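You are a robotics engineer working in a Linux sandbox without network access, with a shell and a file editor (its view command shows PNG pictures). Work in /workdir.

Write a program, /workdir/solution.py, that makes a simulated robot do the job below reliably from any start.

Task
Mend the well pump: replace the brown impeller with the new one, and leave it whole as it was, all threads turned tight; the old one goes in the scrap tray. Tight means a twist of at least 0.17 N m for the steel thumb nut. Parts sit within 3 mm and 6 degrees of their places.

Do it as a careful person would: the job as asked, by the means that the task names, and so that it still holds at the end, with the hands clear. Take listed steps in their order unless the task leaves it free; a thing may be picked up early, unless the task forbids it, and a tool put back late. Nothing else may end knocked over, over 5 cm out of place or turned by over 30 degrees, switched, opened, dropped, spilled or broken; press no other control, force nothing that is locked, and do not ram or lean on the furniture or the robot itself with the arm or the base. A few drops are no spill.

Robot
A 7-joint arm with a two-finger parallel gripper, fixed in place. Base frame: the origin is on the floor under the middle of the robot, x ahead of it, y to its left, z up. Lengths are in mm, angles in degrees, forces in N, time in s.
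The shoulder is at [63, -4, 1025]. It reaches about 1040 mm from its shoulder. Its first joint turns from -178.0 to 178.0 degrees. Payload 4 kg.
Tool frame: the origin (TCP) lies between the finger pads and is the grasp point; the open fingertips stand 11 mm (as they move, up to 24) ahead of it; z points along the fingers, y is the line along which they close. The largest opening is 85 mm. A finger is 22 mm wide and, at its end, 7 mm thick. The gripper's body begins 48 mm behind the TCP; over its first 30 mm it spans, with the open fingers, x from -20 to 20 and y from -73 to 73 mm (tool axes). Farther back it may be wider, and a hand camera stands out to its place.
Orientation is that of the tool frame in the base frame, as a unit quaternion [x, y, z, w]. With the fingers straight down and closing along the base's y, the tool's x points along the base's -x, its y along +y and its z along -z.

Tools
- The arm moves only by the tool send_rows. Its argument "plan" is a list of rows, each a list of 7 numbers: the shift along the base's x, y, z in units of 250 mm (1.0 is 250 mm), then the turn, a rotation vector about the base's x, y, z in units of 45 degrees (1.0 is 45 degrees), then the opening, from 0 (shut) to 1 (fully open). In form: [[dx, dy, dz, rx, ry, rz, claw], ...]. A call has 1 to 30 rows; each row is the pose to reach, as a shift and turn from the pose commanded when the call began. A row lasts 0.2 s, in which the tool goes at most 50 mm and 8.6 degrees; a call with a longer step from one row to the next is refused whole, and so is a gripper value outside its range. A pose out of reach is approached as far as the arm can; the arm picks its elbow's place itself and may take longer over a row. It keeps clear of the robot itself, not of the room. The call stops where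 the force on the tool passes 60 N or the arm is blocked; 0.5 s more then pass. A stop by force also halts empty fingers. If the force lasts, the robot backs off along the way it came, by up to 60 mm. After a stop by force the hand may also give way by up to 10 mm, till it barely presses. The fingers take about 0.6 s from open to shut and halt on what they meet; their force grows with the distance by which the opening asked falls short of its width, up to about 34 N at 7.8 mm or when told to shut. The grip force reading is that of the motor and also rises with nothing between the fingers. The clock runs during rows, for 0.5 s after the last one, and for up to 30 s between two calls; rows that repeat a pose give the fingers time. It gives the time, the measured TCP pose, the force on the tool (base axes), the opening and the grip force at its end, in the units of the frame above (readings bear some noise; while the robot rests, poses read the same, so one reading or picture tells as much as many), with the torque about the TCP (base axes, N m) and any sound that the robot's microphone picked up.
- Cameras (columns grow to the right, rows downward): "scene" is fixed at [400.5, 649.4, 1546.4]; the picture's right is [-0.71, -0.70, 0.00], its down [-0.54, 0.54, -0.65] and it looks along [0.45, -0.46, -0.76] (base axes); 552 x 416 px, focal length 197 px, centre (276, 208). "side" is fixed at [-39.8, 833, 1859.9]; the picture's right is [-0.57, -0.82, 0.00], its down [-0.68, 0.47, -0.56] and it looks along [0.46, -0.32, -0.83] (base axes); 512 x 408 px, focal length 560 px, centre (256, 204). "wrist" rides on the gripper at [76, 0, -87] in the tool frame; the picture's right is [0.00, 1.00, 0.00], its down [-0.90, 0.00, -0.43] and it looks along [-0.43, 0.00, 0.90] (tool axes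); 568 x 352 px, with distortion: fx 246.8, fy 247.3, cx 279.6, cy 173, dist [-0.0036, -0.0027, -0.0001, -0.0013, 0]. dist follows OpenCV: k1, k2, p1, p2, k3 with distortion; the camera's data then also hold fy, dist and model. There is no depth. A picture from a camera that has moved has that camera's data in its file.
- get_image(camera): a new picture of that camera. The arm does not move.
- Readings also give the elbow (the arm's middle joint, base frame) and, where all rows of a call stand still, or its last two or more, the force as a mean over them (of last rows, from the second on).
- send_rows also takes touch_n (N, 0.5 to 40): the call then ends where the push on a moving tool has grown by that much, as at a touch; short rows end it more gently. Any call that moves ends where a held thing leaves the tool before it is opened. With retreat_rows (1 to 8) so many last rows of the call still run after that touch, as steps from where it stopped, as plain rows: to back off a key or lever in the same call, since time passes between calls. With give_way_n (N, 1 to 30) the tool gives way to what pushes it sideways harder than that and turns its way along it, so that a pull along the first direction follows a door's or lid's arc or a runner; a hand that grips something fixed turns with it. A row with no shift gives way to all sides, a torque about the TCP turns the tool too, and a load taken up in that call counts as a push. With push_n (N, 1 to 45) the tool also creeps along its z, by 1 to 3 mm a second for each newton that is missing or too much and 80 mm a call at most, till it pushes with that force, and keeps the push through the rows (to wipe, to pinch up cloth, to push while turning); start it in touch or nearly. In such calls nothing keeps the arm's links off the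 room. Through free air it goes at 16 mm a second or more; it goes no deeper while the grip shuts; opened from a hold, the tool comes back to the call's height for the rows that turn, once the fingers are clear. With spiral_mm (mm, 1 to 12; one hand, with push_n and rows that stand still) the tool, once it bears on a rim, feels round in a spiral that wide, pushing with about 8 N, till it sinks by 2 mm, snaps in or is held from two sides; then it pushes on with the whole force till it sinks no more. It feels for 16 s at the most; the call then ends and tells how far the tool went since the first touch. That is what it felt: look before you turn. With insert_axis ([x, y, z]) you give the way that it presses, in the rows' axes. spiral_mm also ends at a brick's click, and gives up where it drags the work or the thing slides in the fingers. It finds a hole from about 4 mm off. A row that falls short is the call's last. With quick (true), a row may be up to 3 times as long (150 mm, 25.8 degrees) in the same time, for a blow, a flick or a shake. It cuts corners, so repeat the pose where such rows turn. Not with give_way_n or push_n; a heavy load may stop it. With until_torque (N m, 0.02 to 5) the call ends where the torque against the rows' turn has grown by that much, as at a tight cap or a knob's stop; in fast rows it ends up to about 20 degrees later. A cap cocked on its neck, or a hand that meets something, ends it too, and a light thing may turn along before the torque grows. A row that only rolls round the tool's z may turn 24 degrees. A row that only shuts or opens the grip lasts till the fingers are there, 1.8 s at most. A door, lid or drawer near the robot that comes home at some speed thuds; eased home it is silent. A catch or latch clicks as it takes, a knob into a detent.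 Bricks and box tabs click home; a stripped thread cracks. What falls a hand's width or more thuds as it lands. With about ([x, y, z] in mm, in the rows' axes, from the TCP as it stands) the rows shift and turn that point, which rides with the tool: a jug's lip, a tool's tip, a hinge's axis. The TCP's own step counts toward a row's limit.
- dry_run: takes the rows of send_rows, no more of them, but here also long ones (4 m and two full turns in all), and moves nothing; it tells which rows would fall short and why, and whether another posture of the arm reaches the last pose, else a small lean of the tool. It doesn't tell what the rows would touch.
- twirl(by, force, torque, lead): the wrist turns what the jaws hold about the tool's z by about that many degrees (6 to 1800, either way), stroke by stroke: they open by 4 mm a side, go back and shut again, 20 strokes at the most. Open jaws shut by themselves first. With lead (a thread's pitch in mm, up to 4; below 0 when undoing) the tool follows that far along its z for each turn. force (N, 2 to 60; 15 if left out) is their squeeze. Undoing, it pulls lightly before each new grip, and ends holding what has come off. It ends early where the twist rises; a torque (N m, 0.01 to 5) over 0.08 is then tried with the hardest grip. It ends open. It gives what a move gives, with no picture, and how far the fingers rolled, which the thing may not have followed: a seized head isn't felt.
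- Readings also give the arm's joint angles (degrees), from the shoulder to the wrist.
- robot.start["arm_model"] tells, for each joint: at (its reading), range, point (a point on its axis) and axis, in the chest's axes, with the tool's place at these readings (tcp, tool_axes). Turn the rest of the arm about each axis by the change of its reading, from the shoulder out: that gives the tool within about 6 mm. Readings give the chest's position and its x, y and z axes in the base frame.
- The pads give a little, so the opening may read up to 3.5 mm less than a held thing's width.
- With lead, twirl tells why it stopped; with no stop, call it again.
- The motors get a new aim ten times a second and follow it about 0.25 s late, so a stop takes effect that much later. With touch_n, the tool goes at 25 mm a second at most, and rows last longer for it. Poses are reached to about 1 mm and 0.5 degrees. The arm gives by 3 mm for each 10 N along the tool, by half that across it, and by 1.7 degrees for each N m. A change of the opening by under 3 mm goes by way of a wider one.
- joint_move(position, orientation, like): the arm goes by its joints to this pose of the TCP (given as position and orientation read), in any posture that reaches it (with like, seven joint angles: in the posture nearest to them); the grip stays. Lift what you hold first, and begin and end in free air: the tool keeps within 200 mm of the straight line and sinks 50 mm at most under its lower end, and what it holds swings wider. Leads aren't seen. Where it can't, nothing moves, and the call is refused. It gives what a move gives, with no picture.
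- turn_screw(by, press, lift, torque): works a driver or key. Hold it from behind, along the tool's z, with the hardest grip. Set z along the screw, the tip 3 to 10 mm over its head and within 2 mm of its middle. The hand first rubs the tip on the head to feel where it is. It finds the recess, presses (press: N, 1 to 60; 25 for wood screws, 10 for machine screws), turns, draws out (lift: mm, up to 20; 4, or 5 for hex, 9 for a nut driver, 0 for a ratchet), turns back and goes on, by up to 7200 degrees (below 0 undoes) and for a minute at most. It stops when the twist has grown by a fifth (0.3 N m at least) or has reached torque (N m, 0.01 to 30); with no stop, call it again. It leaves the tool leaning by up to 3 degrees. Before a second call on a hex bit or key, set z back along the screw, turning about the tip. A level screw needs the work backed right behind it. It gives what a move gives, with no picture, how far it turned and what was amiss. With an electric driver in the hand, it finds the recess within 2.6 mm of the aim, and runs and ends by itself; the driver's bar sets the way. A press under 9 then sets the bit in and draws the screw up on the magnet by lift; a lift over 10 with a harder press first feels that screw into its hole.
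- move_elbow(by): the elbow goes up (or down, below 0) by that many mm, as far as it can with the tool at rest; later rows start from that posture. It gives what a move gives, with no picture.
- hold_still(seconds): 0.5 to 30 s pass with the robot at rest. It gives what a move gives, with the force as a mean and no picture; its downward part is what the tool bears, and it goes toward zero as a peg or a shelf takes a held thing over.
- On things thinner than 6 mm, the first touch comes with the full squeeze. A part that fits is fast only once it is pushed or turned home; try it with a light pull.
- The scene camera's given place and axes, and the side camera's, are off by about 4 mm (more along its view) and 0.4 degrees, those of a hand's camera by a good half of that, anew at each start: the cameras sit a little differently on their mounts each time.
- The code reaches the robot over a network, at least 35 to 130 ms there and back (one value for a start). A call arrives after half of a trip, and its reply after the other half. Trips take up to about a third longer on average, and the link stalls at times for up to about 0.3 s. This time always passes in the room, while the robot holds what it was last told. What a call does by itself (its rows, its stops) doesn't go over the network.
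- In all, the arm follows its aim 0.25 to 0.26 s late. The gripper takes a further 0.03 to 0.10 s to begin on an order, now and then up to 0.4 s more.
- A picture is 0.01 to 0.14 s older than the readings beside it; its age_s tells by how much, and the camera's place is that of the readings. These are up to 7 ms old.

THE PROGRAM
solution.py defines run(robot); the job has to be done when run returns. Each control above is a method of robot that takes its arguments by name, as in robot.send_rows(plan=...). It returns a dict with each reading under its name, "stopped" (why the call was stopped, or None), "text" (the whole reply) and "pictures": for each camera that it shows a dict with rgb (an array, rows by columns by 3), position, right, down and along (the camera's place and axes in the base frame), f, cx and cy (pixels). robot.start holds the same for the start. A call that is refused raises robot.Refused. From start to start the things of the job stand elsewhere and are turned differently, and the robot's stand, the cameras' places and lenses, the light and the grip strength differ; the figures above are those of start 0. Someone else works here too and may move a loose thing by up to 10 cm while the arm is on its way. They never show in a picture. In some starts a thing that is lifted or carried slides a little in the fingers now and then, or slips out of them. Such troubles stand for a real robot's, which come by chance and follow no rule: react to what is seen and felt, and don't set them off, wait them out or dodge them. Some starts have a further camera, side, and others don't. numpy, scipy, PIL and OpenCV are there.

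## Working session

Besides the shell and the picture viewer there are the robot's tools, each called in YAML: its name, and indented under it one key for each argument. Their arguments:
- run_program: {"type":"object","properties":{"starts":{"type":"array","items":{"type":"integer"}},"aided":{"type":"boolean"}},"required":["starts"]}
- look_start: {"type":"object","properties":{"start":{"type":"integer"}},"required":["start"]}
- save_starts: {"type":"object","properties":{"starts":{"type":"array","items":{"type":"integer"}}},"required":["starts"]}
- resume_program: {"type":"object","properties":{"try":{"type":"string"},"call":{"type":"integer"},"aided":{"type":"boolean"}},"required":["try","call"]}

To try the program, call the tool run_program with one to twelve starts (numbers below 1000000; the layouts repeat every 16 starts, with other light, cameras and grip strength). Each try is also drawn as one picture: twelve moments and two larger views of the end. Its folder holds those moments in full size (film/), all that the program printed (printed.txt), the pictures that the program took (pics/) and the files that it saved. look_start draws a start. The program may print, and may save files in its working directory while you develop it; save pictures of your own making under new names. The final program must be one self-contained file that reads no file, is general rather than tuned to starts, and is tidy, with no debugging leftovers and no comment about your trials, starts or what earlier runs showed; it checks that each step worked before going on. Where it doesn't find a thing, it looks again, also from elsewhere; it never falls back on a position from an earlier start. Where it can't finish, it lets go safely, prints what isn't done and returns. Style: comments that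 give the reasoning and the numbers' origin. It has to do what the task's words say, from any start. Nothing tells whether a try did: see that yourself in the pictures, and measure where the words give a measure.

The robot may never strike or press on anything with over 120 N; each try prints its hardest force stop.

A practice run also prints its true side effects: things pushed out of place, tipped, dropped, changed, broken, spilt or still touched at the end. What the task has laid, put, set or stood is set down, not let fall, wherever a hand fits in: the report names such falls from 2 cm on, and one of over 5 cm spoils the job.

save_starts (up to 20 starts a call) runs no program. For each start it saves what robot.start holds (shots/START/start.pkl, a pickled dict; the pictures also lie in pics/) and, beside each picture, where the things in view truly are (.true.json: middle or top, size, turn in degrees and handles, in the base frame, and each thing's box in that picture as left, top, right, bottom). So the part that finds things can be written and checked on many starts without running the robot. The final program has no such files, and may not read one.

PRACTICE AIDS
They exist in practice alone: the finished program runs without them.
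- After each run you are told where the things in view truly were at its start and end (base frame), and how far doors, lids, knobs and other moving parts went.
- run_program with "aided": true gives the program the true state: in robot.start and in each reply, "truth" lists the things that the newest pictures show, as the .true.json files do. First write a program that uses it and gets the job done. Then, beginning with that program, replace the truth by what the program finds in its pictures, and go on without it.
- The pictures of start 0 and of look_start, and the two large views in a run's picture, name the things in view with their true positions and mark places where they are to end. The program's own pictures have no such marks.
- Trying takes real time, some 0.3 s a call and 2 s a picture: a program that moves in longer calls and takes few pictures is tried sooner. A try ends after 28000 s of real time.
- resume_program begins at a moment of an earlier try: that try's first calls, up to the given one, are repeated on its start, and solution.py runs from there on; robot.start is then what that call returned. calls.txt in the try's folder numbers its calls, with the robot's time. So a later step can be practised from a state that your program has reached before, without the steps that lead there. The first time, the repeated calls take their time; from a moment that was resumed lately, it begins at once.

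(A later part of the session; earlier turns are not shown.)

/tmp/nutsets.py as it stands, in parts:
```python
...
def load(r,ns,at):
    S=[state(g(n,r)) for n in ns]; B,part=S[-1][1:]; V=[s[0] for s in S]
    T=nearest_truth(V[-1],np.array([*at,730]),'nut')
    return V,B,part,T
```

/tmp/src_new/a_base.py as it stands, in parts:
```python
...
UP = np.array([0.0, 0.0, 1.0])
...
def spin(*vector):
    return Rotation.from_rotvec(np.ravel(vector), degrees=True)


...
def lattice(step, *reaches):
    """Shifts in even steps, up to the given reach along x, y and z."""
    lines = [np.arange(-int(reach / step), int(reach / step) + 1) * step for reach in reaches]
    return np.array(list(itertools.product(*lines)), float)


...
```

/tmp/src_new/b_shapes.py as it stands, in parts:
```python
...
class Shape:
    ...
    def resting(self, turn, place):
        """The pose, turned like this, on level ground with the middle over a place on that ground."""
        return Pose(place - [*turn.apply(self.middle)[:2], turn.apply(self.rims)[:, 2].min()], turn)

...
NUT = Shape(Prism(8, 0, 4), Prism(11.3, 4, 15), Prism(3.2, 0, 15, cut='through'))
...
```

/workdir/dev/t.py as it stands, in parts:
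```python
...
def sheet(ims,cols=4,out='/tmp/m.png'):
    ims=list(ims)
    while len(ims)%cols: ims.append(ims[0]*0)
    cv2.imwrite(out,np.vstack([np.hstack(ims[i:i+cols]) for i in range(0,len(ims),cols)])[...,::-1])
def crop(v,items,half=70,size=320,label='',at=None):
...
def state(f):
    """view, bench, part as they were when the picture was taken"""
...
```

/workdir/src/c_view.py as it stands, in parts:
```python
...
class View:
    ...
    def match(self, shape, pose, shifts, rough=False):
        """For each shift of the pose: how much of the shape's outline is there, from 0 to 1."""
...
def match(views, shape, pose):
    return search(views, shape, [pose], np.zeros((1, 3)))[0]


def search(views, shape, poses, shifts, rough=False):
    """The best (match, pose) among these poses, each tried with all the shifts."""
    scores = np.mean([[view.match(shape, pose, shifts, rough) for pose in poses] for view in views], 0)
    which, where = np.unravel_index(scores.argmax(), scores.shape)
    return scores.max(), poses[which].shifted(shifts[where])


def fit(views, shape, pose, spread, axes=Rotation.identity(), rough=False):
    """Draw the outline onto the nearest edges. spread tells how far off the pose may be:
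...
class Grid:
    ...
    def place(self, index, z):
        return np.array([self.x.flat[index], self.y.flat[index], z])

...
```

```bash
cd /workdir && cat > /tmp/s2.py <<'EOF'
exec(open('/workdir/dev/t.py').read())
out=[o for o in pickle.load(open('/tmp/nuts.pkl','rb')) if o[1]['tilt']==90]
seen=set(); ims=[]; keep=[]
for tri,t,spot in out:
    key=(tri[0].split('/')[1],tuple(np.round(np.array(t['centre'])/20)))
    if key in seen: continue
    seen.add(key)
    S=[state(f) for f in tri]; views=[s[0] for s in S]; _,B,part=S[2]
    c=np.array(t['centre']); g=np.array([*c[:2],c[2]-12])
    poses=[NUT.resting(spin(y*UP)*spin(0,90,0),g+0.7*UP) for y in range(0,360,6)]
    _,p=search(views,NUT,poses,lattice(.7,2,2,0)); p=fit(views,NUT,p,[2,2,1,0,0,5])
    keep.append((tri,p.place,p.turn.as_quat(),t))
    m=[match([v],NUT,p) for v in views]; print(tri[0][5:23],np.round(m,2),round(np.mean(m)/.75,2),t['size'],round(views[0].tool.place[2]-B.z),end=' |\n')
    if np.mean(m)/.75<0.42 or '11004' in tri[0]: ims+=[crop(v,[],30,160,tri[0][5:20],at=c) for v in views]
pickle.dump(keep,open('/tmp/side.pkl','wb'))
sheet(ims,9)
EOF
python /tmp/s2.py
```

```text
018_start0/012_clo [0.33 0.27 0.32] 0.41 [24.0, 24.0, 15.0] 203 |
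019_start13/038_cl [0.36 0.35 0.36] 0.47 [24.0, 24.0, 15.0] 71 |
019_start3/026_clo [0.45 0.39 0.38] 0.54 [24.0, 24.0, 15.0] 71 |
019_start9/029_clo [0.38 0.36 0.44] 0.52 [24.0, 24.0, 15.0] 72 |
020_start0/013_clo [0.37 0.41 0.4 ] 0.53 [24.0, 24.0, 15.0] 133 |
020_start0/029_clo [0.42 0.4  0.26] 0.48 [24.0, 24.0, 15.0] 211 |
020_start3/013_clo [0.4  0.4  0.43] 0.55 [24.0, 24.0, 15.0] 72 |
020_start3/028_clo [0.43 0.42 0.34] 0.53 [24.0, 24.0, 15.0] 72 |
020_start4/013_clo [0.44 0.3  0.35] 0.49 [24.0, 24.0, 15.0] 72 |
020_start4/033_clo [0.39 0.37 0.43] 0.53 [24.0, 24.0, 15.0] 72 |
020_start9/013_clo [0.41 0.44 0.47] 0.58 [24.0, 24.0, 15.0] 72 |
020_start9/025_clo [0.44 0.36 0.34] 0.51 [24.0, 24.0, 15.0] 72 |
025_start2005/016_ [0.46 0.38 0.29] 0.5 [24.0, 24.0, 15.0] 70 |
025_start2005/081_ [0.29 0.28 0.4 ] 0.43 [24.0, 24.0, 15.0] 71 |
025_start2013/048_ [0.3  0.3  0.33] 0.41 [24.0, 24.0, 15.0] 75 |
026_start3001/057_ [0.31 0.36 0.34] 0.45 [24.0, 24.0, 15.0] 72 |
026_start3006/152_ [0.21 0.42 0.29] 0.41 [24.0, 24.0, 15.0] 133 |
028_start3007/104_ [0.43 0.31 0.38] 0.49 [24.0, 24.0, 15.0] 72 |
029_start4001/020_ [0.45 0.33 0.35] 0.5 [24.0, 24.0, 15.0] 72 |
029_start4003/019_ [0.32 0.45 0.29] 0.47 [24.0, 24.0, 15.0] 72 |
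029_start4007/057_ [0.49 0.43 0.3 ] 0.54 [24.0, 24.0, 15.0] 68 |
029_start4014/051_ [0.39 0.34 0.31] 0.46 [24.0, 24.0, 15.0] 72 |
029_start4015/070_ [0.3  0.44 0.43] 0.52 [24.0, 24.0, 15.0] 132 |
030_start4004/017_ [0.3  0.36 0.39] 0.47 [24.0, 24.0, 15.0] 73 |
030_start4004/051_ [0.34 0.26 0.42] 0.45 [24.0, 24.0, 15.0] 71 |
044_start8008/022_ [0.39 0.31 0.36] 0.47 [24.0, 24.0, 15.0] 72 |
047_start11000/021 [0.31 0.34 0.42] 0.47 [24.0, 24.0, 15.0] 70 |
047_start11000/213 [0.38 0.26 0.27] 0.41 [24.0, 24.0, 15.0] 71 |
047_start11001/014 [0.32 0.43 0.34] 0.48 [24.0, 24.0, 15.0] 161 |
047_start11003/021 [0.32 0.23 0.35] 0.4 [24.0, 24.0, 15.0] 192 |
047_start11004/129 [0.26 0.25 0.23] 0.33 [24.0, 24.0, 15.0] 71 |
047_start11006/021 [0.38 0.4  0.3 ] 0.48 [24.0, 24.0, 15.0] 72 |
```

View /tmp/m.png

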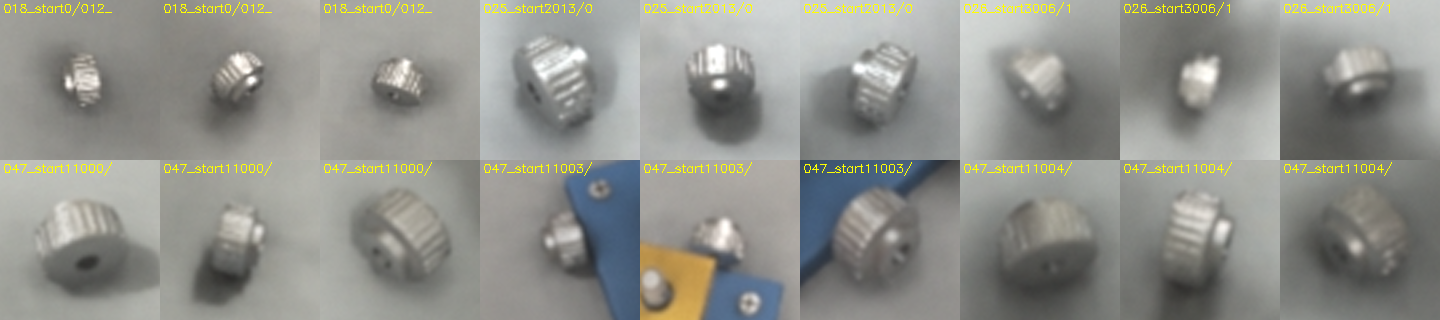

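```bash
cd /workdir && L(){ grep -n "==\|!!" runs/047_start$1/log.txt | grep -v "parking\|in_hand\|take_stock\|(0.00, None)" | sed 's/np.float64//g; s/array//; s/  */ /g' | cut -c1-140; }; T(){ L $1 | awk '/INJECT/{n=NR} {a[NR]=$0} END{for(i=n;i<=NR&&i<n+'$2';i++)print a[i]}'; echo; }; T 11003 12; T 11005 16; T 11006 30; L 11000 | tail -22
```

```text
166: == INJECT nut pump-rel [ 50.44 18.35 253.2 ]
175: == perched (nut) -> (0.36, P([512.47 501.92 861.52] yaw 45.5 tilt 95.7)) [6s] 
192: == lying (nut) -> (0.40, P([395.64 526.41 731.4 ] yaw 56.3 tilt 90.0)) 
214: == SEEK nut pump-rel [52.95 55.79 11.3 ] tilt 90 ('err', ([-0.99, 0.33, 0.6 ]), 'true tilt', 90)
217: == check (nut) -> (0.39, P([395.66 526.07 731.4 ] yaw 45.0 tilt 90.0)) confirm
218: == any_grip (nut) -> None 


1: == spot_pump () -> (0.57, P([499.9 469.9 720. ] yaw 0.0 tilt 0.0)) [3s] 
8: == spot_pump () -> (0.57, P([511.9 465.9 714. ] yaw 0.0 tilt 0.0)) 
21: == calibrate () -> ([ 1.67 -0.75 -0.52 0.04 -0.09 -0.07], P([509.68 465.34 719.04] yaw 0.0 tilt 0.0), 0.21) 
27: == touch () -> 1.26 
29: == find (new impeller) -> (0.61, P([448.01 540.61 720.3 ] yaw 0.0 tilt 0.0)) <genexpr>
31: == find (new impeller) -> (0.66, P([448.38 540.53 720.3 ] yaw 0.0 tilt 0.0)) <genexpr>
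32: == find (new impeller) -> (0.66, P([448.2 540.48 720.3 ] yaw 0.0 tilt 0.0)) <genexpr>
33: == find (new impeller) -> (0.68, P([448.3 540.2 720.3] yaw 0.0 tilt 0.0)) <genexpr>
34: == find (new impeller) -> (0.69, P([448.12 540.41 720.3 ] yaw 0.0 tilt 0.0)) <genexpr>
43: == grip (nut) -> True 
74: == pulls_free () -> False 
80: == pulls_free () -> True 
92: == set_down (nut) -> True 
102: == grip (nut) -> True 
133: == pulls_free () -> False 

468: == INJECT impeller pump-rel [ 21.11 1.24 240.6 ]
471: !! scrap (impeller) Lost()
492: == lying (impeller) -> (0.51, P([384.01 435.65 729.9 ] yaw 0.0 tilt 0.0)) 
493: == SEEK impeller pump-rel [46.25 35.49 19. ] tilt 0 ('err', ([-0.01, -0.65, 0.1 ]), 'true tilt', 0)
497: == check (impeller) -> (0.54, P([383.91 435.5 729.9 ] yaw 0.0 tilt 0.0)) confirm
498: == any_grip (impeller) -> (P([377.64 431.88 753.41] yaw -150.0 tilt 140.0), 38) [5s] 
509: == check (impeller) -> (0.00, P([384.32 435.44 729.9 ] yaw 0.0 tilt 0.0)) confirm
532: == lying (impeller) -> (0.50, P([384.29 435.65 729.9 ] yaw 0.0 tilt 0.0)) 
533: == SEEK impeller pump-rel [46.05 35.3 19. ] tilt 0 ('err', ([-0.29, -0.65, 0.1 ]), 'true tilt', 0)
537: == check (impeller) -> (0.53, P([383.87 435.66 729.9 ] yaw 0.0 tilt 0.0)) confirm
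538: == any_grip (impeller) -> (P([377.61 432.04 753.41] yaw -150.0 tilt 140.0), 38) [6s] 
549: == check (impeller) -> (0.00, P([384.51 435.42 729.9 ] yaw 0.0 tilt 0.0)) confirm
572: == lying (impeller) -> (0.51, P([384.1 435.6 729.9] yaw 0.0 tilt 0.0)) 
573: == SEEK impeller pump-rel [46.15 35.46 19. ] tilt 0 ('err', ([-0.1, -0.6, 0.1]), 'true tilt', 0)
577: == check (impeller) -> (0.55, P([383.95 435.88 729.9 ] yaw 0.0 tilt 0.0)) confirm
578: == any_grip (impeller) -> (P([377.69 432.26 753.41] yaw -150.0 tilt 140.0), 38) [5s] 
589: == check (impeller) -> (0.00, P([384.21 435.16 729.9 ] yaw 0.0 tilt 0.0)) confirm
612: == lying (impeller) -> (0.51, P([384.19 435.95 729.9 ] yaw 0.0 tilt 0.0)) 
613: == SEEK impeller pump-rel [46.34 35.15 19. ] tilt 0 ('err', ([-0.19, -0.95, 0.1 ]), 'true tilt', 0)
617: == check (impeller) -> (0.55, P([383.92 435.59 729.9 ] yaw 0.0 tilt 0.0)) confirm
618: == any_grip (impeller) -> (P([377.66 431.98 753.41] yaw -150.0 tilt 140.0), 38) [5s] 
629: == check (impeller) -> (0.00, P([384.24 435.11 729.9 ] yaw 0.0 tilt 0.0)) confirm
652: == lying (impeller) -> (0.49, P([384.12 435.7 729.9 ] yaw 0.0 tilt 0.0)) 
653: == SEEK impeller pump-rel [46.21 35.38 19. ] tilt 0 ('err', ([-0.12, -0.7 , 0.1 ]), 'true tilt', 0)
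657: == check (impeller) -> (0.54, P([383.69 435.54 729.9 ] yaw 0.0 tilt 0.0)) confirm
658: == any_grip (impeller) -> (P([377.42 431.92 753.41] yaw -150.0 tilt 140.0), 38) [5s] 
669: == check (impeller) -> (0.00, P([384.46 435.46 729.9 ] yaw 0.0 tilt 0.0)) confirm
692: == lying (impeller) -> (0.51, P([384.08 435.65 729.9 ] yaw 0.0 tilt 0.0)) 
693: == SEEK impeller pump-rel [46.2 35.44 19. ] tilt 0 ('err', ([-0.08, -0.65, 0.1 ]), 'true tilt', 0)
697: == check (impeller) -> (0.55, P([383.69 435.41 729.9 ] yaw 0.0 tilt 0.0)) confirm

1829: == perched (nut) -> (0.41, P([512.31 432.34 862.07] yaw 46.5 tilt 97.5)) [6s] 
1842: == SEEK nut pump-rel [-46.49 4.63 141.1 ] tilt 97 ('err', ([-10.11, 17.98, 4.9 ]), 'true tilt', 133)
1845: == check (nut) -> (0.00, P([511.54 431.3 862.07] yaw 45.4 tilt 97.5)) confirm
1852: == perched (nut) -> (0.41, P([508.6 435.67 861.66] yaw 46.2 tilt 97.6)) [6s] 
1865: == SEEK nut pump-rel [-41.64 4.89 140.66] tilt 98 ('err', ([-6.5 , 14.74, 5.34]), 'true tilt', 133)
1868: == check (nut) -> (0.00, P([511.03 431.3 861.66] yaw 45.4 tilt 97.6)) confirm
1875: == perched (nut) -> (0.41, P([508.77 435.62 861.54] yaw 45.6 tilt 98.0)) [6s] 
1891: == lying (nut) -> (0.32, P([371.13 610.25 731.3 ] yaw -122.0 tilt 90.0)) 
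1911: == SEEK nut pump-rel [-41.84 4.79 140.5 ] tilt 98 ('err', ([-6.7 , 14.81, 5.5 ]), 'true tilt', 133)
1914: == check (nut) -> (0.00, P([513.19 436.01 861.54] yaw 49.6 tilt 98.0)) confirm
1923: == perched (nut) -> (0.39, P([512.25 432.36 861.97] yaw 45.4 tilt 97.5)) [6s] 
1939: == SEEK nut pump-rel [-46.43 4.66 140.99] tilt 98 ('err', ([-10.05, 17.95, 5.01]), 'true tilt', 133)
1942: == check (nut) -> (0.00, P([513.5 429.53 861.97] yaw 44.2 tilt 97.5)) confirm
1951: == perched (nut) -> (0.39, P([512.34 432.46 862.29] yaw 44.8 tilt 97.6)) [6s] 
1965: == lying (nut) -> (0.39, P([361.13 593.05 736.22] yaw -119.9 tilt 96.0)) 
1980: == SEEK nut pump-rel [-46.43 4.53 141.3 ] tilt 98 ('err', ([-10.14, 17.86, 4.7 ]), 'true tilt', 133)
1983: == check (nut) -> (0.00, P([513.8 429.54 862.29] yaw 43.9 tilt 97.6)) confirm
1990: == perched (nut) -> (0.39, P([512.54 432.32 862.05] yaw 44.8 tilt 97.0)) [6s] 
2019: == SEEK nut pump-rel [-46.67 4.49 141.14] tilt 97 ('err', ([-10.34, 18.01, 4.86]), 'true tilt', 133)
2022: == check (nut) -> (0.00, P([511.87 431.18 862.05] yaw 43.5 tilt 97.0)) confirm
2029: == perched (nut) -> (0.34, P([508.85 433.91 863.3 ] yaw -129.8 tilt 90.0)) [6s] 
2045: !! seek (nut) Failed('the nut is not to be seen')
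```

```bash
cd /workdir && ls && wc -l src/*.py && cat build.sh
```

```text
build.sh
dev
pics
runs
shots
solution.py
src
start0
   114 src/a_base.py
   126 src/b_shapes.py
   243 src/c_view.py
    41 src/d_survey.py
   250 src/e_hand.py
   350 src/f_bench.py
   208 src/g_plan.py
   634 src/h_job.py
   168 src/z_dev.py
  2134 total
#!/bin/sh
# build.sh [final | drop | tumble]
cd /workdir
if [ "$1" = final ]; then cat src/[a-y]_*.py > solution.py; else cat src/[a-z]_*.py > solution.py; echo "_MODE = '$1'; _P = ${2:-0.6}" >> solution.py; fi
python -c "import ast;ast.parse(open('solution.py').read())" && wc -l solution.py
```

```bash
cd /workdir && cat src/f_bench.py
```

```text
# ---------------------------------------------------------------- the table and what is on it

SURE = 0.5     # the match of a part that is in plain view; other things give under 0.45
LIKELY = 0.35  # will do where the part is expected, or where nothing better is found
GAPE = 14      # by which the fingers open wider than what they go round
HOVER = 45     # back from a grip: the part shows whole between the open fingers
ROOM = 400     # half the table's width; farther from the pump there may be walls
SWING = 38     # the same as an angle at the shoulder, which is about 500 mm from the table's near half


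class Part:
    """A loose thing, and what is known of it. seat is its pose in the pump."""

    # The TCP's height over the underside in the plain grip from above, in which the tips end 2 to
    # 4 mm over whatever is under them. Then the waists (height, width) by which it can be held;
    # the plain grip is on the first.
    GRIPS = {NUT: (28, [(9.5, 23.5)]), HEAD: (46.5, [(28, 32), (45, 26), (16, 56)]), SLEEVE: (81, [(58, 54)]),
             DIFFUSER: (26, [(9, 46)]), IMPELLER: (33.5, [(14, 16), (4, 38)]), TRAY: (0, [(0, 0)])}
    # The ways (tilt, roll about its own axis) in which it lies still on a plane, by its convex hull.
    RESTS = {NUT: [(0, 0), (42, 0), (90, 0), (180, 0)], SLEEVE: [(0, 0), (90, 0)],
             DIFFUSER: [(0, 0), (90, 0), (180, 0)], IMPELLER: [(0, 0), (90, 0), (138, 0), (180, 0)],
             HEAD: [(0, 0), (70, 90), (90, 90), (114, 90), (147, 0), (180, 0)]}

    def __init__(self, name, shape, seat=None, colour=None):
        self.name, self.shape, self.colour = name, shape, colour
        self.hold, self.waists = self.GRIPS[shape]
        self.width = self.waists[0][1]
        self.seat = self.pose = seat  # pose is None while it is carried or lost
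        self.held = None              # its pose in the tool's axes
        self.gripped = self.width     # the opening that was read on it
        self.yaw = None               # the tool's yaw when it was taken from the pump
        self.laid_out = seat is None  # whether it stands where a person put it


class Bench:
    """A map of the table round the pump: where it is bare, and what stands on it."""

    def __init__(self, pump, hand):
        self.pump, self.hand, self.z = pump, hand, pump.place[2]
        self.grid = Grid(pump.place, 480, 4)
        self.top = np.zeros(self.grid.x.shape, bool)  # the cells that are known to be table
        self.lumps = np.zeros(self.grid.x.shape, bool)  # those where something unknown lies
        self.tray = Part('scrap tray', TRAY)
        self.things = [self.tray]

    def solids(self, skip=None):
        """(shape, pose) of all that is known."""
        poses = [self.hand.pose * thing.held if thing is self.hand.load else thing.pose for thing in self.things]
        return [(BASE, self.pump)] + [(thing.shape, pose) for thing, pose in zip(self.things, poses)
                                      if pose and thing is not skip]

    def skins(self, skip=None):
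        return np.vstack([pose(shape.cloud) for shape, pose in self.solids(skip)])

    def stands(self, skip=None):
        """How high the known things stand over each cell."""
        heights, points = np.zeros(self.top.shape), self.skins(skip)
        np.maximum.at(heights, self.grid.cells(points), points[:, 2] - self.z)
        return heights

    def table(self):
        """The cells of the table, with the gaps that things and their shadows leave filled in."""
        grid = self.grid
        return grid.away(grid.away(self.top | (self.stands(self.hand.load) > 0)) > 36) > 37

    def past(self, mask):
        """How far each cell lies past the first one of the mask on the line from the robot to it."""
        grid, shoulder = self.grid, self.hand.shoulder
        sector = np.degrees(np.arctan2(grid.y - shoulder[1], grid.x - shoulder[0])).astype(int) % 360
        radius, first = grid.off(shoulder), np.full(360, 1e4)
        np.minimum.at(first, sector[mask], radius[mask])
        return radius - first[sector]

    def air(self):
        """The cells between the robot and the table."""
        table = self.table()
        past = self.past(table)
        return ~table & (past < 20) & (past > -1e3)

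    def unknown(self):
        """How high something may stand over each cell that is neither table nor air. Next to the
        pump that is the leaflet, which leans away from the robot and rises by under 2 mm in each one."""
        air = self.air()
        unknown = ndimage.binary_opening(~self.table() & ~air, iterations=3)
        return np.where((self.grid.off(self.pump.place) > ROOM) & ~air, 1e3, unknown * (2 * self.past(unknown) + 5))

    def drawn_in(self, place):
        """The nearest place at which the hand has room to turn round. Its camera stands out by 110 mm,
        and the elbow swings by 12 degrees as it turns."""
        out = (place - self.pump.place) * [1, 1, 0]
        place = place - out * max(0, 1 - (ROOM - 115) / (length(out) + 1e-9))
        aside = wrap(self.hand.bearing(place) - self.hand.bearing(self.pump.place))
        return Pose(place).turned(spin((np.clip(aside, 12 - SWING, SWING - 12) - aside) * UP), self.hand.shoulder).place

    def overswing(self, tool):
        """By how many degrees the elbow, on the way to this pose, leaves the room that is known to be
        free: close to the shoulder, toward the pump, and toward the things put out for the robot."""
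        hand = self.hand
        elbows = hand.elbows(tool, max(tool.place[2], self.z + 180))
        if elbows is None:
            return math.inf
        ahead = upright(hand.shoulder, hand.bearing(self.pump.place)).inverse()
        laid_out = [heading(ahead(thing.pose.place)) for thing in self.things if thing.pose and thing.laid_out]
        left, right = (max([SWING] + [side * angle + 12 for angle in laid_out]) for side in (1, -1))
        return max([0] + [max(heading(elbow) - left, -right - heading(elbow))
                          for elbow in ahead(elbows[len(elbows) // 3:]) if abs(elbow[1]) > 150])

    def floors(self):
        """The level grounds over the table: (their cells, how far outside; height; colour)."""
        floors = [(self.grid.outside(self.pump, *PLATE[:2]), PLATE[2], 'blue')]
        if self.tray.pose:
            floors.append((self.grid.outside(self.tray.pose, *TRAY_SIZE) + 3, TRAY_FLOOR, 'red'))
        return floors

    def grounds(self, place):
        """The places under this one on which a thing may lie; two of them near a floor's edge."""
        gaps = [(outside[self.grid.cells(place)], height) for outside, height, _ in self.floors()]
        heights = [height for gap, height in gaps if gap < 15] + [0] * all(gap > -15 for gap, _ in gaps)
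        return [np.array([*place[:2], self.z + height]) for height in heights]

    # ------------------------------------------------------------ keeping the map up

    def in_sight(self, view):
        """The cells that the unknown can't hide from this view."""
        sight = np.linspace(self.grid.at(self.z), view.camera.place, 12)[1:-1]
        return (self.unknown()[self.grid.cells(sight)] < sight[..., 2] - self.z).all(0)

    def chart(self, view):
        """Enter the bare table that the view shows, and the lumps: on the table whatever has sharp
        edges, which shadows have not, and on the plate or in the tray whatever has another colour."""
        grid = self.grid
        view.cover(self.skins())
        gap = grid.outside(self.pump, *PLATE[:2])
        seeds = (grid.away(~self.top) > 20) & self.in_sight(view) if self.top.any() else (gap > 15) & (gap < 70)
        bare = view.bare(grid.at(self.z)[seeds])
        self.top |= ndimage.binary_opening(pick(bare, view.pixels(grid.at(self.z))) > 0.5, iterations=2)
        sharp = cv2.dilate(ramp(np.sqrt(view.slopes[..., 0] + view.slopes[..., 2]), 0.03, 0.06), np.ones((9, 9)))
        points = grid.at(self.z + 8)
        strange = pick(sharp * (1 - bare), view.pixels(points))
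        seen = view.shows(points) & (pick(cv2.dilate(view.nearness, np.ones((9, 9))), view.pixels(points)) == 0)
        for outside, height, colour in self.floors():
            points, inside = grid.at(self.z + height), outside < -3
            strange[inside] = 1 - pick(view.tint(colour), view.pixels(points))[inside]
            seen[inside] = (view.shows(points) & (grid.away(self.stands() > height + 4) > 4))[inside]
        seen = ndimage.binary_erosion(seen & self.in_sight(view))
        seen &= (grid.away(~self.table()) > 10) & (grid.off(self.pump.place) < ROOM - 15)
        self.lumps[seen] = (ndimage.uniform_filter(strange * seen, 3) > 0.8)[seen]

    def lump_places(self, near):
        """The middles of the lumps, the nearest first. Even a nut covers ten cells."""
        labels, count = ndimage.label(ndimage.binary_dilation(self.lumps, iterations=2))
        lumps = [self.grid.at(self.z)[self.lumps & (labels == k + 1)] for k in range(count)]
        places = [cells.mean(0) for cells in lumps if len(cells) > 4]
        return sorted(places, key=lambda place: length((place - near)[:2]))

    def lump_at(self, place, otherwise=None):
        """The middle of the lump that is at this place."""
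        return next((lump for lump in self.lump_places(place) if length(lump - place) < 40), otherwise)

    def enter(self, part, pose):
        """The part is known to be there, so it is no lump any more."""
        part.pose = pose
        self.lumps[self.grid.off(pose(part.shape.middle)) < part.shape.radius + 0.6 * part.shape.height] = False

    def take_stock(self, view):
        """Bring the map up to date. If a loose thing is seen to have gone from its place and a lump
        nearby looks like it, someone has moved it."""
        self.track_tray(view)
        self.chart(view)
        for thing in self.things[1:]:
            if thing.pose and thing.pose is not thing.seat and thing.pose.tilt < 8:
                view.cover(self.skins(thing))
                if view.shows(thing.pose(thing.shape.rims)).mean() > 0.8 and self.check(thing, view)[0] < LIKELY:
                    score, pose = self.find(thing, view, thing.pose.place, 130)
                    if score > SURE:
                        self.enter(thing, pose)

    # ------------------------------------------------------------ telling things

    def redness(self, view, pose):
        """How much of a tray at this pose is red in the view; None if too little of it shows."""
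        view.cover(self.skins(self.tray))
        points = pose(TRAY.cloud[::5])
        shown = view.shows(points)
        return pick(view.tint('red'), view.pixels(points[shown])).mean() if shown.mean() > 0.4 else None

    def track_tray(self, view):
        """Look for the red oblong, unless it is where it was. Tells whether the view shows it."""
        grid, tray = self.grid, self.tray
        before = tray.pose and self.redness(view, tray.pose)
        if before and before > 0.85:
            return True
        red = pick(view.tint('red'), view.pixels(grid.at(self.z + TRAY.height - 8)))
        scores = {yaw: cv2.filter2D(red, -1, grid.stamp(yaw, *TRAY_SIZE) - grid.stamp(yaw, *TRAY_SIZE, rim=8))
                  for yaw in range(0, 180, 6)}
        score, yaw = best((score.max(), yaw) for yaw, score in scores.items())
        if score > 0.6:
            view.cover(self.skins(tray))
            turns = [upright(grid.place(scores[yaw].argmax(), self.z), yaw + turn + across)
                     for turn in range(-8, 9, 2) for across in (0, 90)]
            pose = fit([view], TRAY, search([view], TRAY, turns, lattice(2, 20, 20, 0), True)[1], [2, 2, 0, 0, 0, 2])
            gain = match([view], TRAY, pose) - (match([view], TRAY, tray.pose) if tray.pose else 0)
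            if (self.redness(view, pose) or 0) > 0.8 and gain > 0.1:
                tray.pose = pose
                return True
        return (before or 0) > 0.7

    def looks_like(self, part, view, pose):
        """Whether the thing at this pose has the part's colour."""
        points = pose(part.shape.cloud)
        points = points[view.shows(points)]
        if len(points) < 20:
            return False
        pixels = view.pixels(points)
        if part.colour == 'brass' and pick(view.glare, pixels).mean() > 0.3:  # it mirrors the lamp
            return True
        for colour in ('brown', 'brass', 'red', 'blue'):
            if (pick(view.tint(colour), pixels).mean() > 0.4) != (colour == part.colour):
                return False
        table = self.grid.at(self.z)[self.top & (self.grid.off(pose.place) < 200)]
        table = pick(view.rgb, view.pixels(table[view.shows(table)]))
        shade = np.median(pick(view.rgb, pixels)) / np.median(table) if len(table) else 1
        # Black plastic that catches the light is nearly as pale as the table; a white face that
        # stands on edge, out of the light, is two thirds as pale.
        return {'white': shade > (0.5 if 25 < pose.tilt < 155 else 0.75), 'black': shade < 0.9}.get(part.colour, True)

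    def judge(self, part, views, pose):
        """(match, pose); the match is void if the colour is wrong in every view. A nut on its side
        mirrors the table in its faces, so a quarter of its outline never shows."""
        score = match(views, part.shape, pose) / (0.75 if part.shape is NUT and 60 < pose.tilt < 120 else 1)
        return score * any(self.looks_like(part, view, pose) for view in views), pose

    def likeliest(self, part, views, found):
        """Of (match, pose) pairs, the one that explains the most. A plain outline matches well where
        a richer one belongs, so each point counts by how much it matches better than chance."""
        def evidence(score, pose):
            # What stands in another thing's place is that thing; off the table it is a drawing in the leaflet.
            if not self.table()[self.grid.cells(pose(part.shape.middle))]:
                return -math.inf
            inside = min(np.quantile(solid.distance((place.inverse() * pose)(part.shape.cloud)), 0.1)
                         for solid, place in self.solids(part))
            points = sum(view.shows(view.outline(part.shape, pose)[0]).sum() for view in views)
            return (score - 0.3) * points if inside > -1.5 or pose is part.seat else -math.inf

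        weight, one = best((evidence(*one), one) for one in found if one[0] > 0.3)
        return one if weight > 0 else (0.0, None)

    def check(self, part, view, reach=4):
        """(match, pose) of the part, close to where it is thought to be. One view can't tell its height."""
        shape, yaws = part.shape, (-4, -2, 0, 2, 4) if part.shape is HEAD or 8 < part.pose.tilt < 172 else (0,)

        def near(pose):
            poses = [pose.turned(spin(yaw * UP), pose(shape.middle)) for yaw in yaws]
            _, pose = search([view], shape, poses, lattice(1, reach, reach, 0))
            return self.judge(part, [view], fit([view], shape, pose, [1.5, 1.5, 0, 0, 0, 2 * (len(yaws) > 1)]))

        found = near(part.pose)
        # A diffuser's rim is the same either way up. Its hole and its hollow add 0.05 to 0.3 to the right match.
        if shape is DIFFUSER and part.pose is not part.seat:
            score, pose = near(shape.flipped(part.pose))
            found = best([found, (score - 0.02, pose)])
        return found

    def find(self, part, view, near, reach):
        """The best (match, pose) for the part standing upright, among the lumps within reach of a place."""
        view.cover(self.skins(part))
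        return best(self.lying(part, [view], self.grounds(place), [(0, 0)]) for place in self.lump_places(near)
                    if length((place - near)[:2]) < reach)

    def lying(self, part, views, grounds, rests):
        """The best (match, pose) for the part in one of these rests, about one of these places."""
        shape, found = part.shape, []
        size = max(shape.radius, shape.height / 2)
        reach = 10 + max(min(shape.radius, 28), shape.height / 2)  # a lump may be just one end of it
        for (tilt, roll), ground in itertools.product(rests, grounds):
            # From one yaw to the next, the part's far end moves by 6 mm at most.
            yaws = np.arange(0, 360 if tilt % 180 else 180 if shape is HEAD else 1, min(15, math.degrees(6 / size)))
            poses = [shape.resting(spin(yaw * UP) * spin(0, tilt, 0) * spin(roll * UP), ground) for yaw in yaws]
            _, pose = search(views, shape, poses, lattice(2.5, reach, reach, 0), True)
            if shape is HEAD and roll:  # on its round parts it rolls till either ear is down
                rolled = [pose * upright([0, 0, 0], angle) for angle in range(-12, 13, 2)]
                _, pose = search(views, shape, rolled, lattice(1.5, 3, 3, 0), True)
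            if shape is NUT:  # too small for the rough search to tell which way it points
                poses = [one.shifted(pose(shape.middle) - one(shape.middle)) for one in poses]
                _, pose = search(views, shape, poses, lattice(1, 6, 6, 0))
            for pose in [pose] + [shape.flipped(pose)] * (shape is DIFFUSER and tilt == 90):
                pose = fit(views, shape, pose, [2, 2, 0, 0, 0, 5 * (len(yaws) > 1)], rough=shape is not NUT)
                found += [self.judge(part, views, pose)]
                if len(views) > 1:  # it may lie askew, against or on something
                    score, pose = self.judge(part, views, self.freed(part, views, pose))
                    found += [(score - 0.05, pose)]
        return self.likeliest(part, views, found)

    def freed(self, part, views, pose):
        """The pose after a fit in which it may shift and tip any way."""
        spread = [3, 3, 3, 10, 10, 5 * (part.shape is HEAD)]
        return fit(views, part.shape, pose, spread, pose.turn, rough=True)

    def perched(self, part, views):
        """The best (match, pose) for the part in its seat, on the shaft or a rod, or on top of what is on them."""
        shape, found = part.shape, [self.judge(part, views, part.seat)]
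        if found[0][0] > SURE and shape is not NUT:
            return found[0]
        if shape is NUT:
            ears = [self.pump([u, 0, NUT_SEAT]) for u in (-40, 40)]
            found = [self.lying(part, views, ears, Part.RESTS[NUT])]
            feet = [[u, 0, NUT_SEAT] for u in (-ROD_SPAN, ROD_SPAN)] + [[0, 0, HEAD_SEAT + HEAD.height - 6]]
        else:
            feet = [[0, 0, part.seat.place[2] - self.z]]
            feet += [[u, 0, 20] for u in (-ROD_SPAN, ROD_SPAN) if shape is not HEAD]
        tips = [spin(0, 0, 0)] + [spin(tilt * level(way)) for tilt in (12, 25, 40) for way in range(0, 360, 45)]
        yaws = (0, -8, 8, -20, 20) if shape is HEAD else (0,)
        for u, _, low in feet:
            for height in np.arange(low, max(ROD_TOP + 5, low + 1), 20) + 9:
                middle = self.pump([u, 0, height]) + shape.middle
                poses = [upright(middle - shape.middle, self.pump.yaw + yaw).turned(tip, middle)
                         for tip in tips for yaw in yaws]
                _, pose = search(views, shape, poses, lattice(2.5, 15, 15, 10), True)
                for pose in [pose] + [shape.flipped(pose)] * (shape in (NUT, DIFFUSER)):
                    found += [self.judge(part, views, self.freed(part, views, pose))]
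        return self.likeliest(part, views, found)

    def in_hand(self, part, view):
        """How the part sits in the fingers: as it was gripped, or slid down between the pads, or,
        if neither matches, swung about them too."""
        tool, shape = view.tool, part.shape
        was = tool * part.held

        def fitted(poses, shifts, handicap):
            pose = fit([view], shape, search([view], shape, poses, shifts)[1],
                       [0.4, 0.3, 3, 0.5, 1, 2 * (shape is HEAD)], tool.turn)
            return match([view], shape, pose) - handicap, pose

        found = [fitted([was], np.zeros((1, 3)), 0), fitted([was], lattice(0.5, 0, 0, 15), 0.05)]
        if best(found)[0] < LIKELY + 0.05:
            pads = tool([0, 0, fingertip(view.opening) - 6])
            swung = [was.turned(spin(tool.turn.apply([0, angle, 0])), pads) for angle in range(-28, 29, 4)]
            found.append(fitted(swung, tool.turn.apply(lattice(1, 5, 0, 15)), 0.15))
        _, pose = best(found)
        yaw = 0.0
        if shape is IMPELLER:  # turn it to where the flats of its six-sided bore show
            top = Pose((IMPELLER.height - HUB.height) * UP)
            hubs = [pose * upright(top.place, yaw) for yaw in range(-30, 30, 2)]
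            yaw = (pose.inverse() * search([view], HUB, hubs, lattice(0.4, 0.8, 0.8, 0))[1]).yaw
        # One view is good to about 1 mm and 2 degrees; within that, the grip itself tells better.
        if length(pose.place - was.place) < 2 and between(pose.axis, was.axis) < 3.5:
            pose = was
        return tool.inverse() * pose * upright([0, 0, 0], yaw)
```

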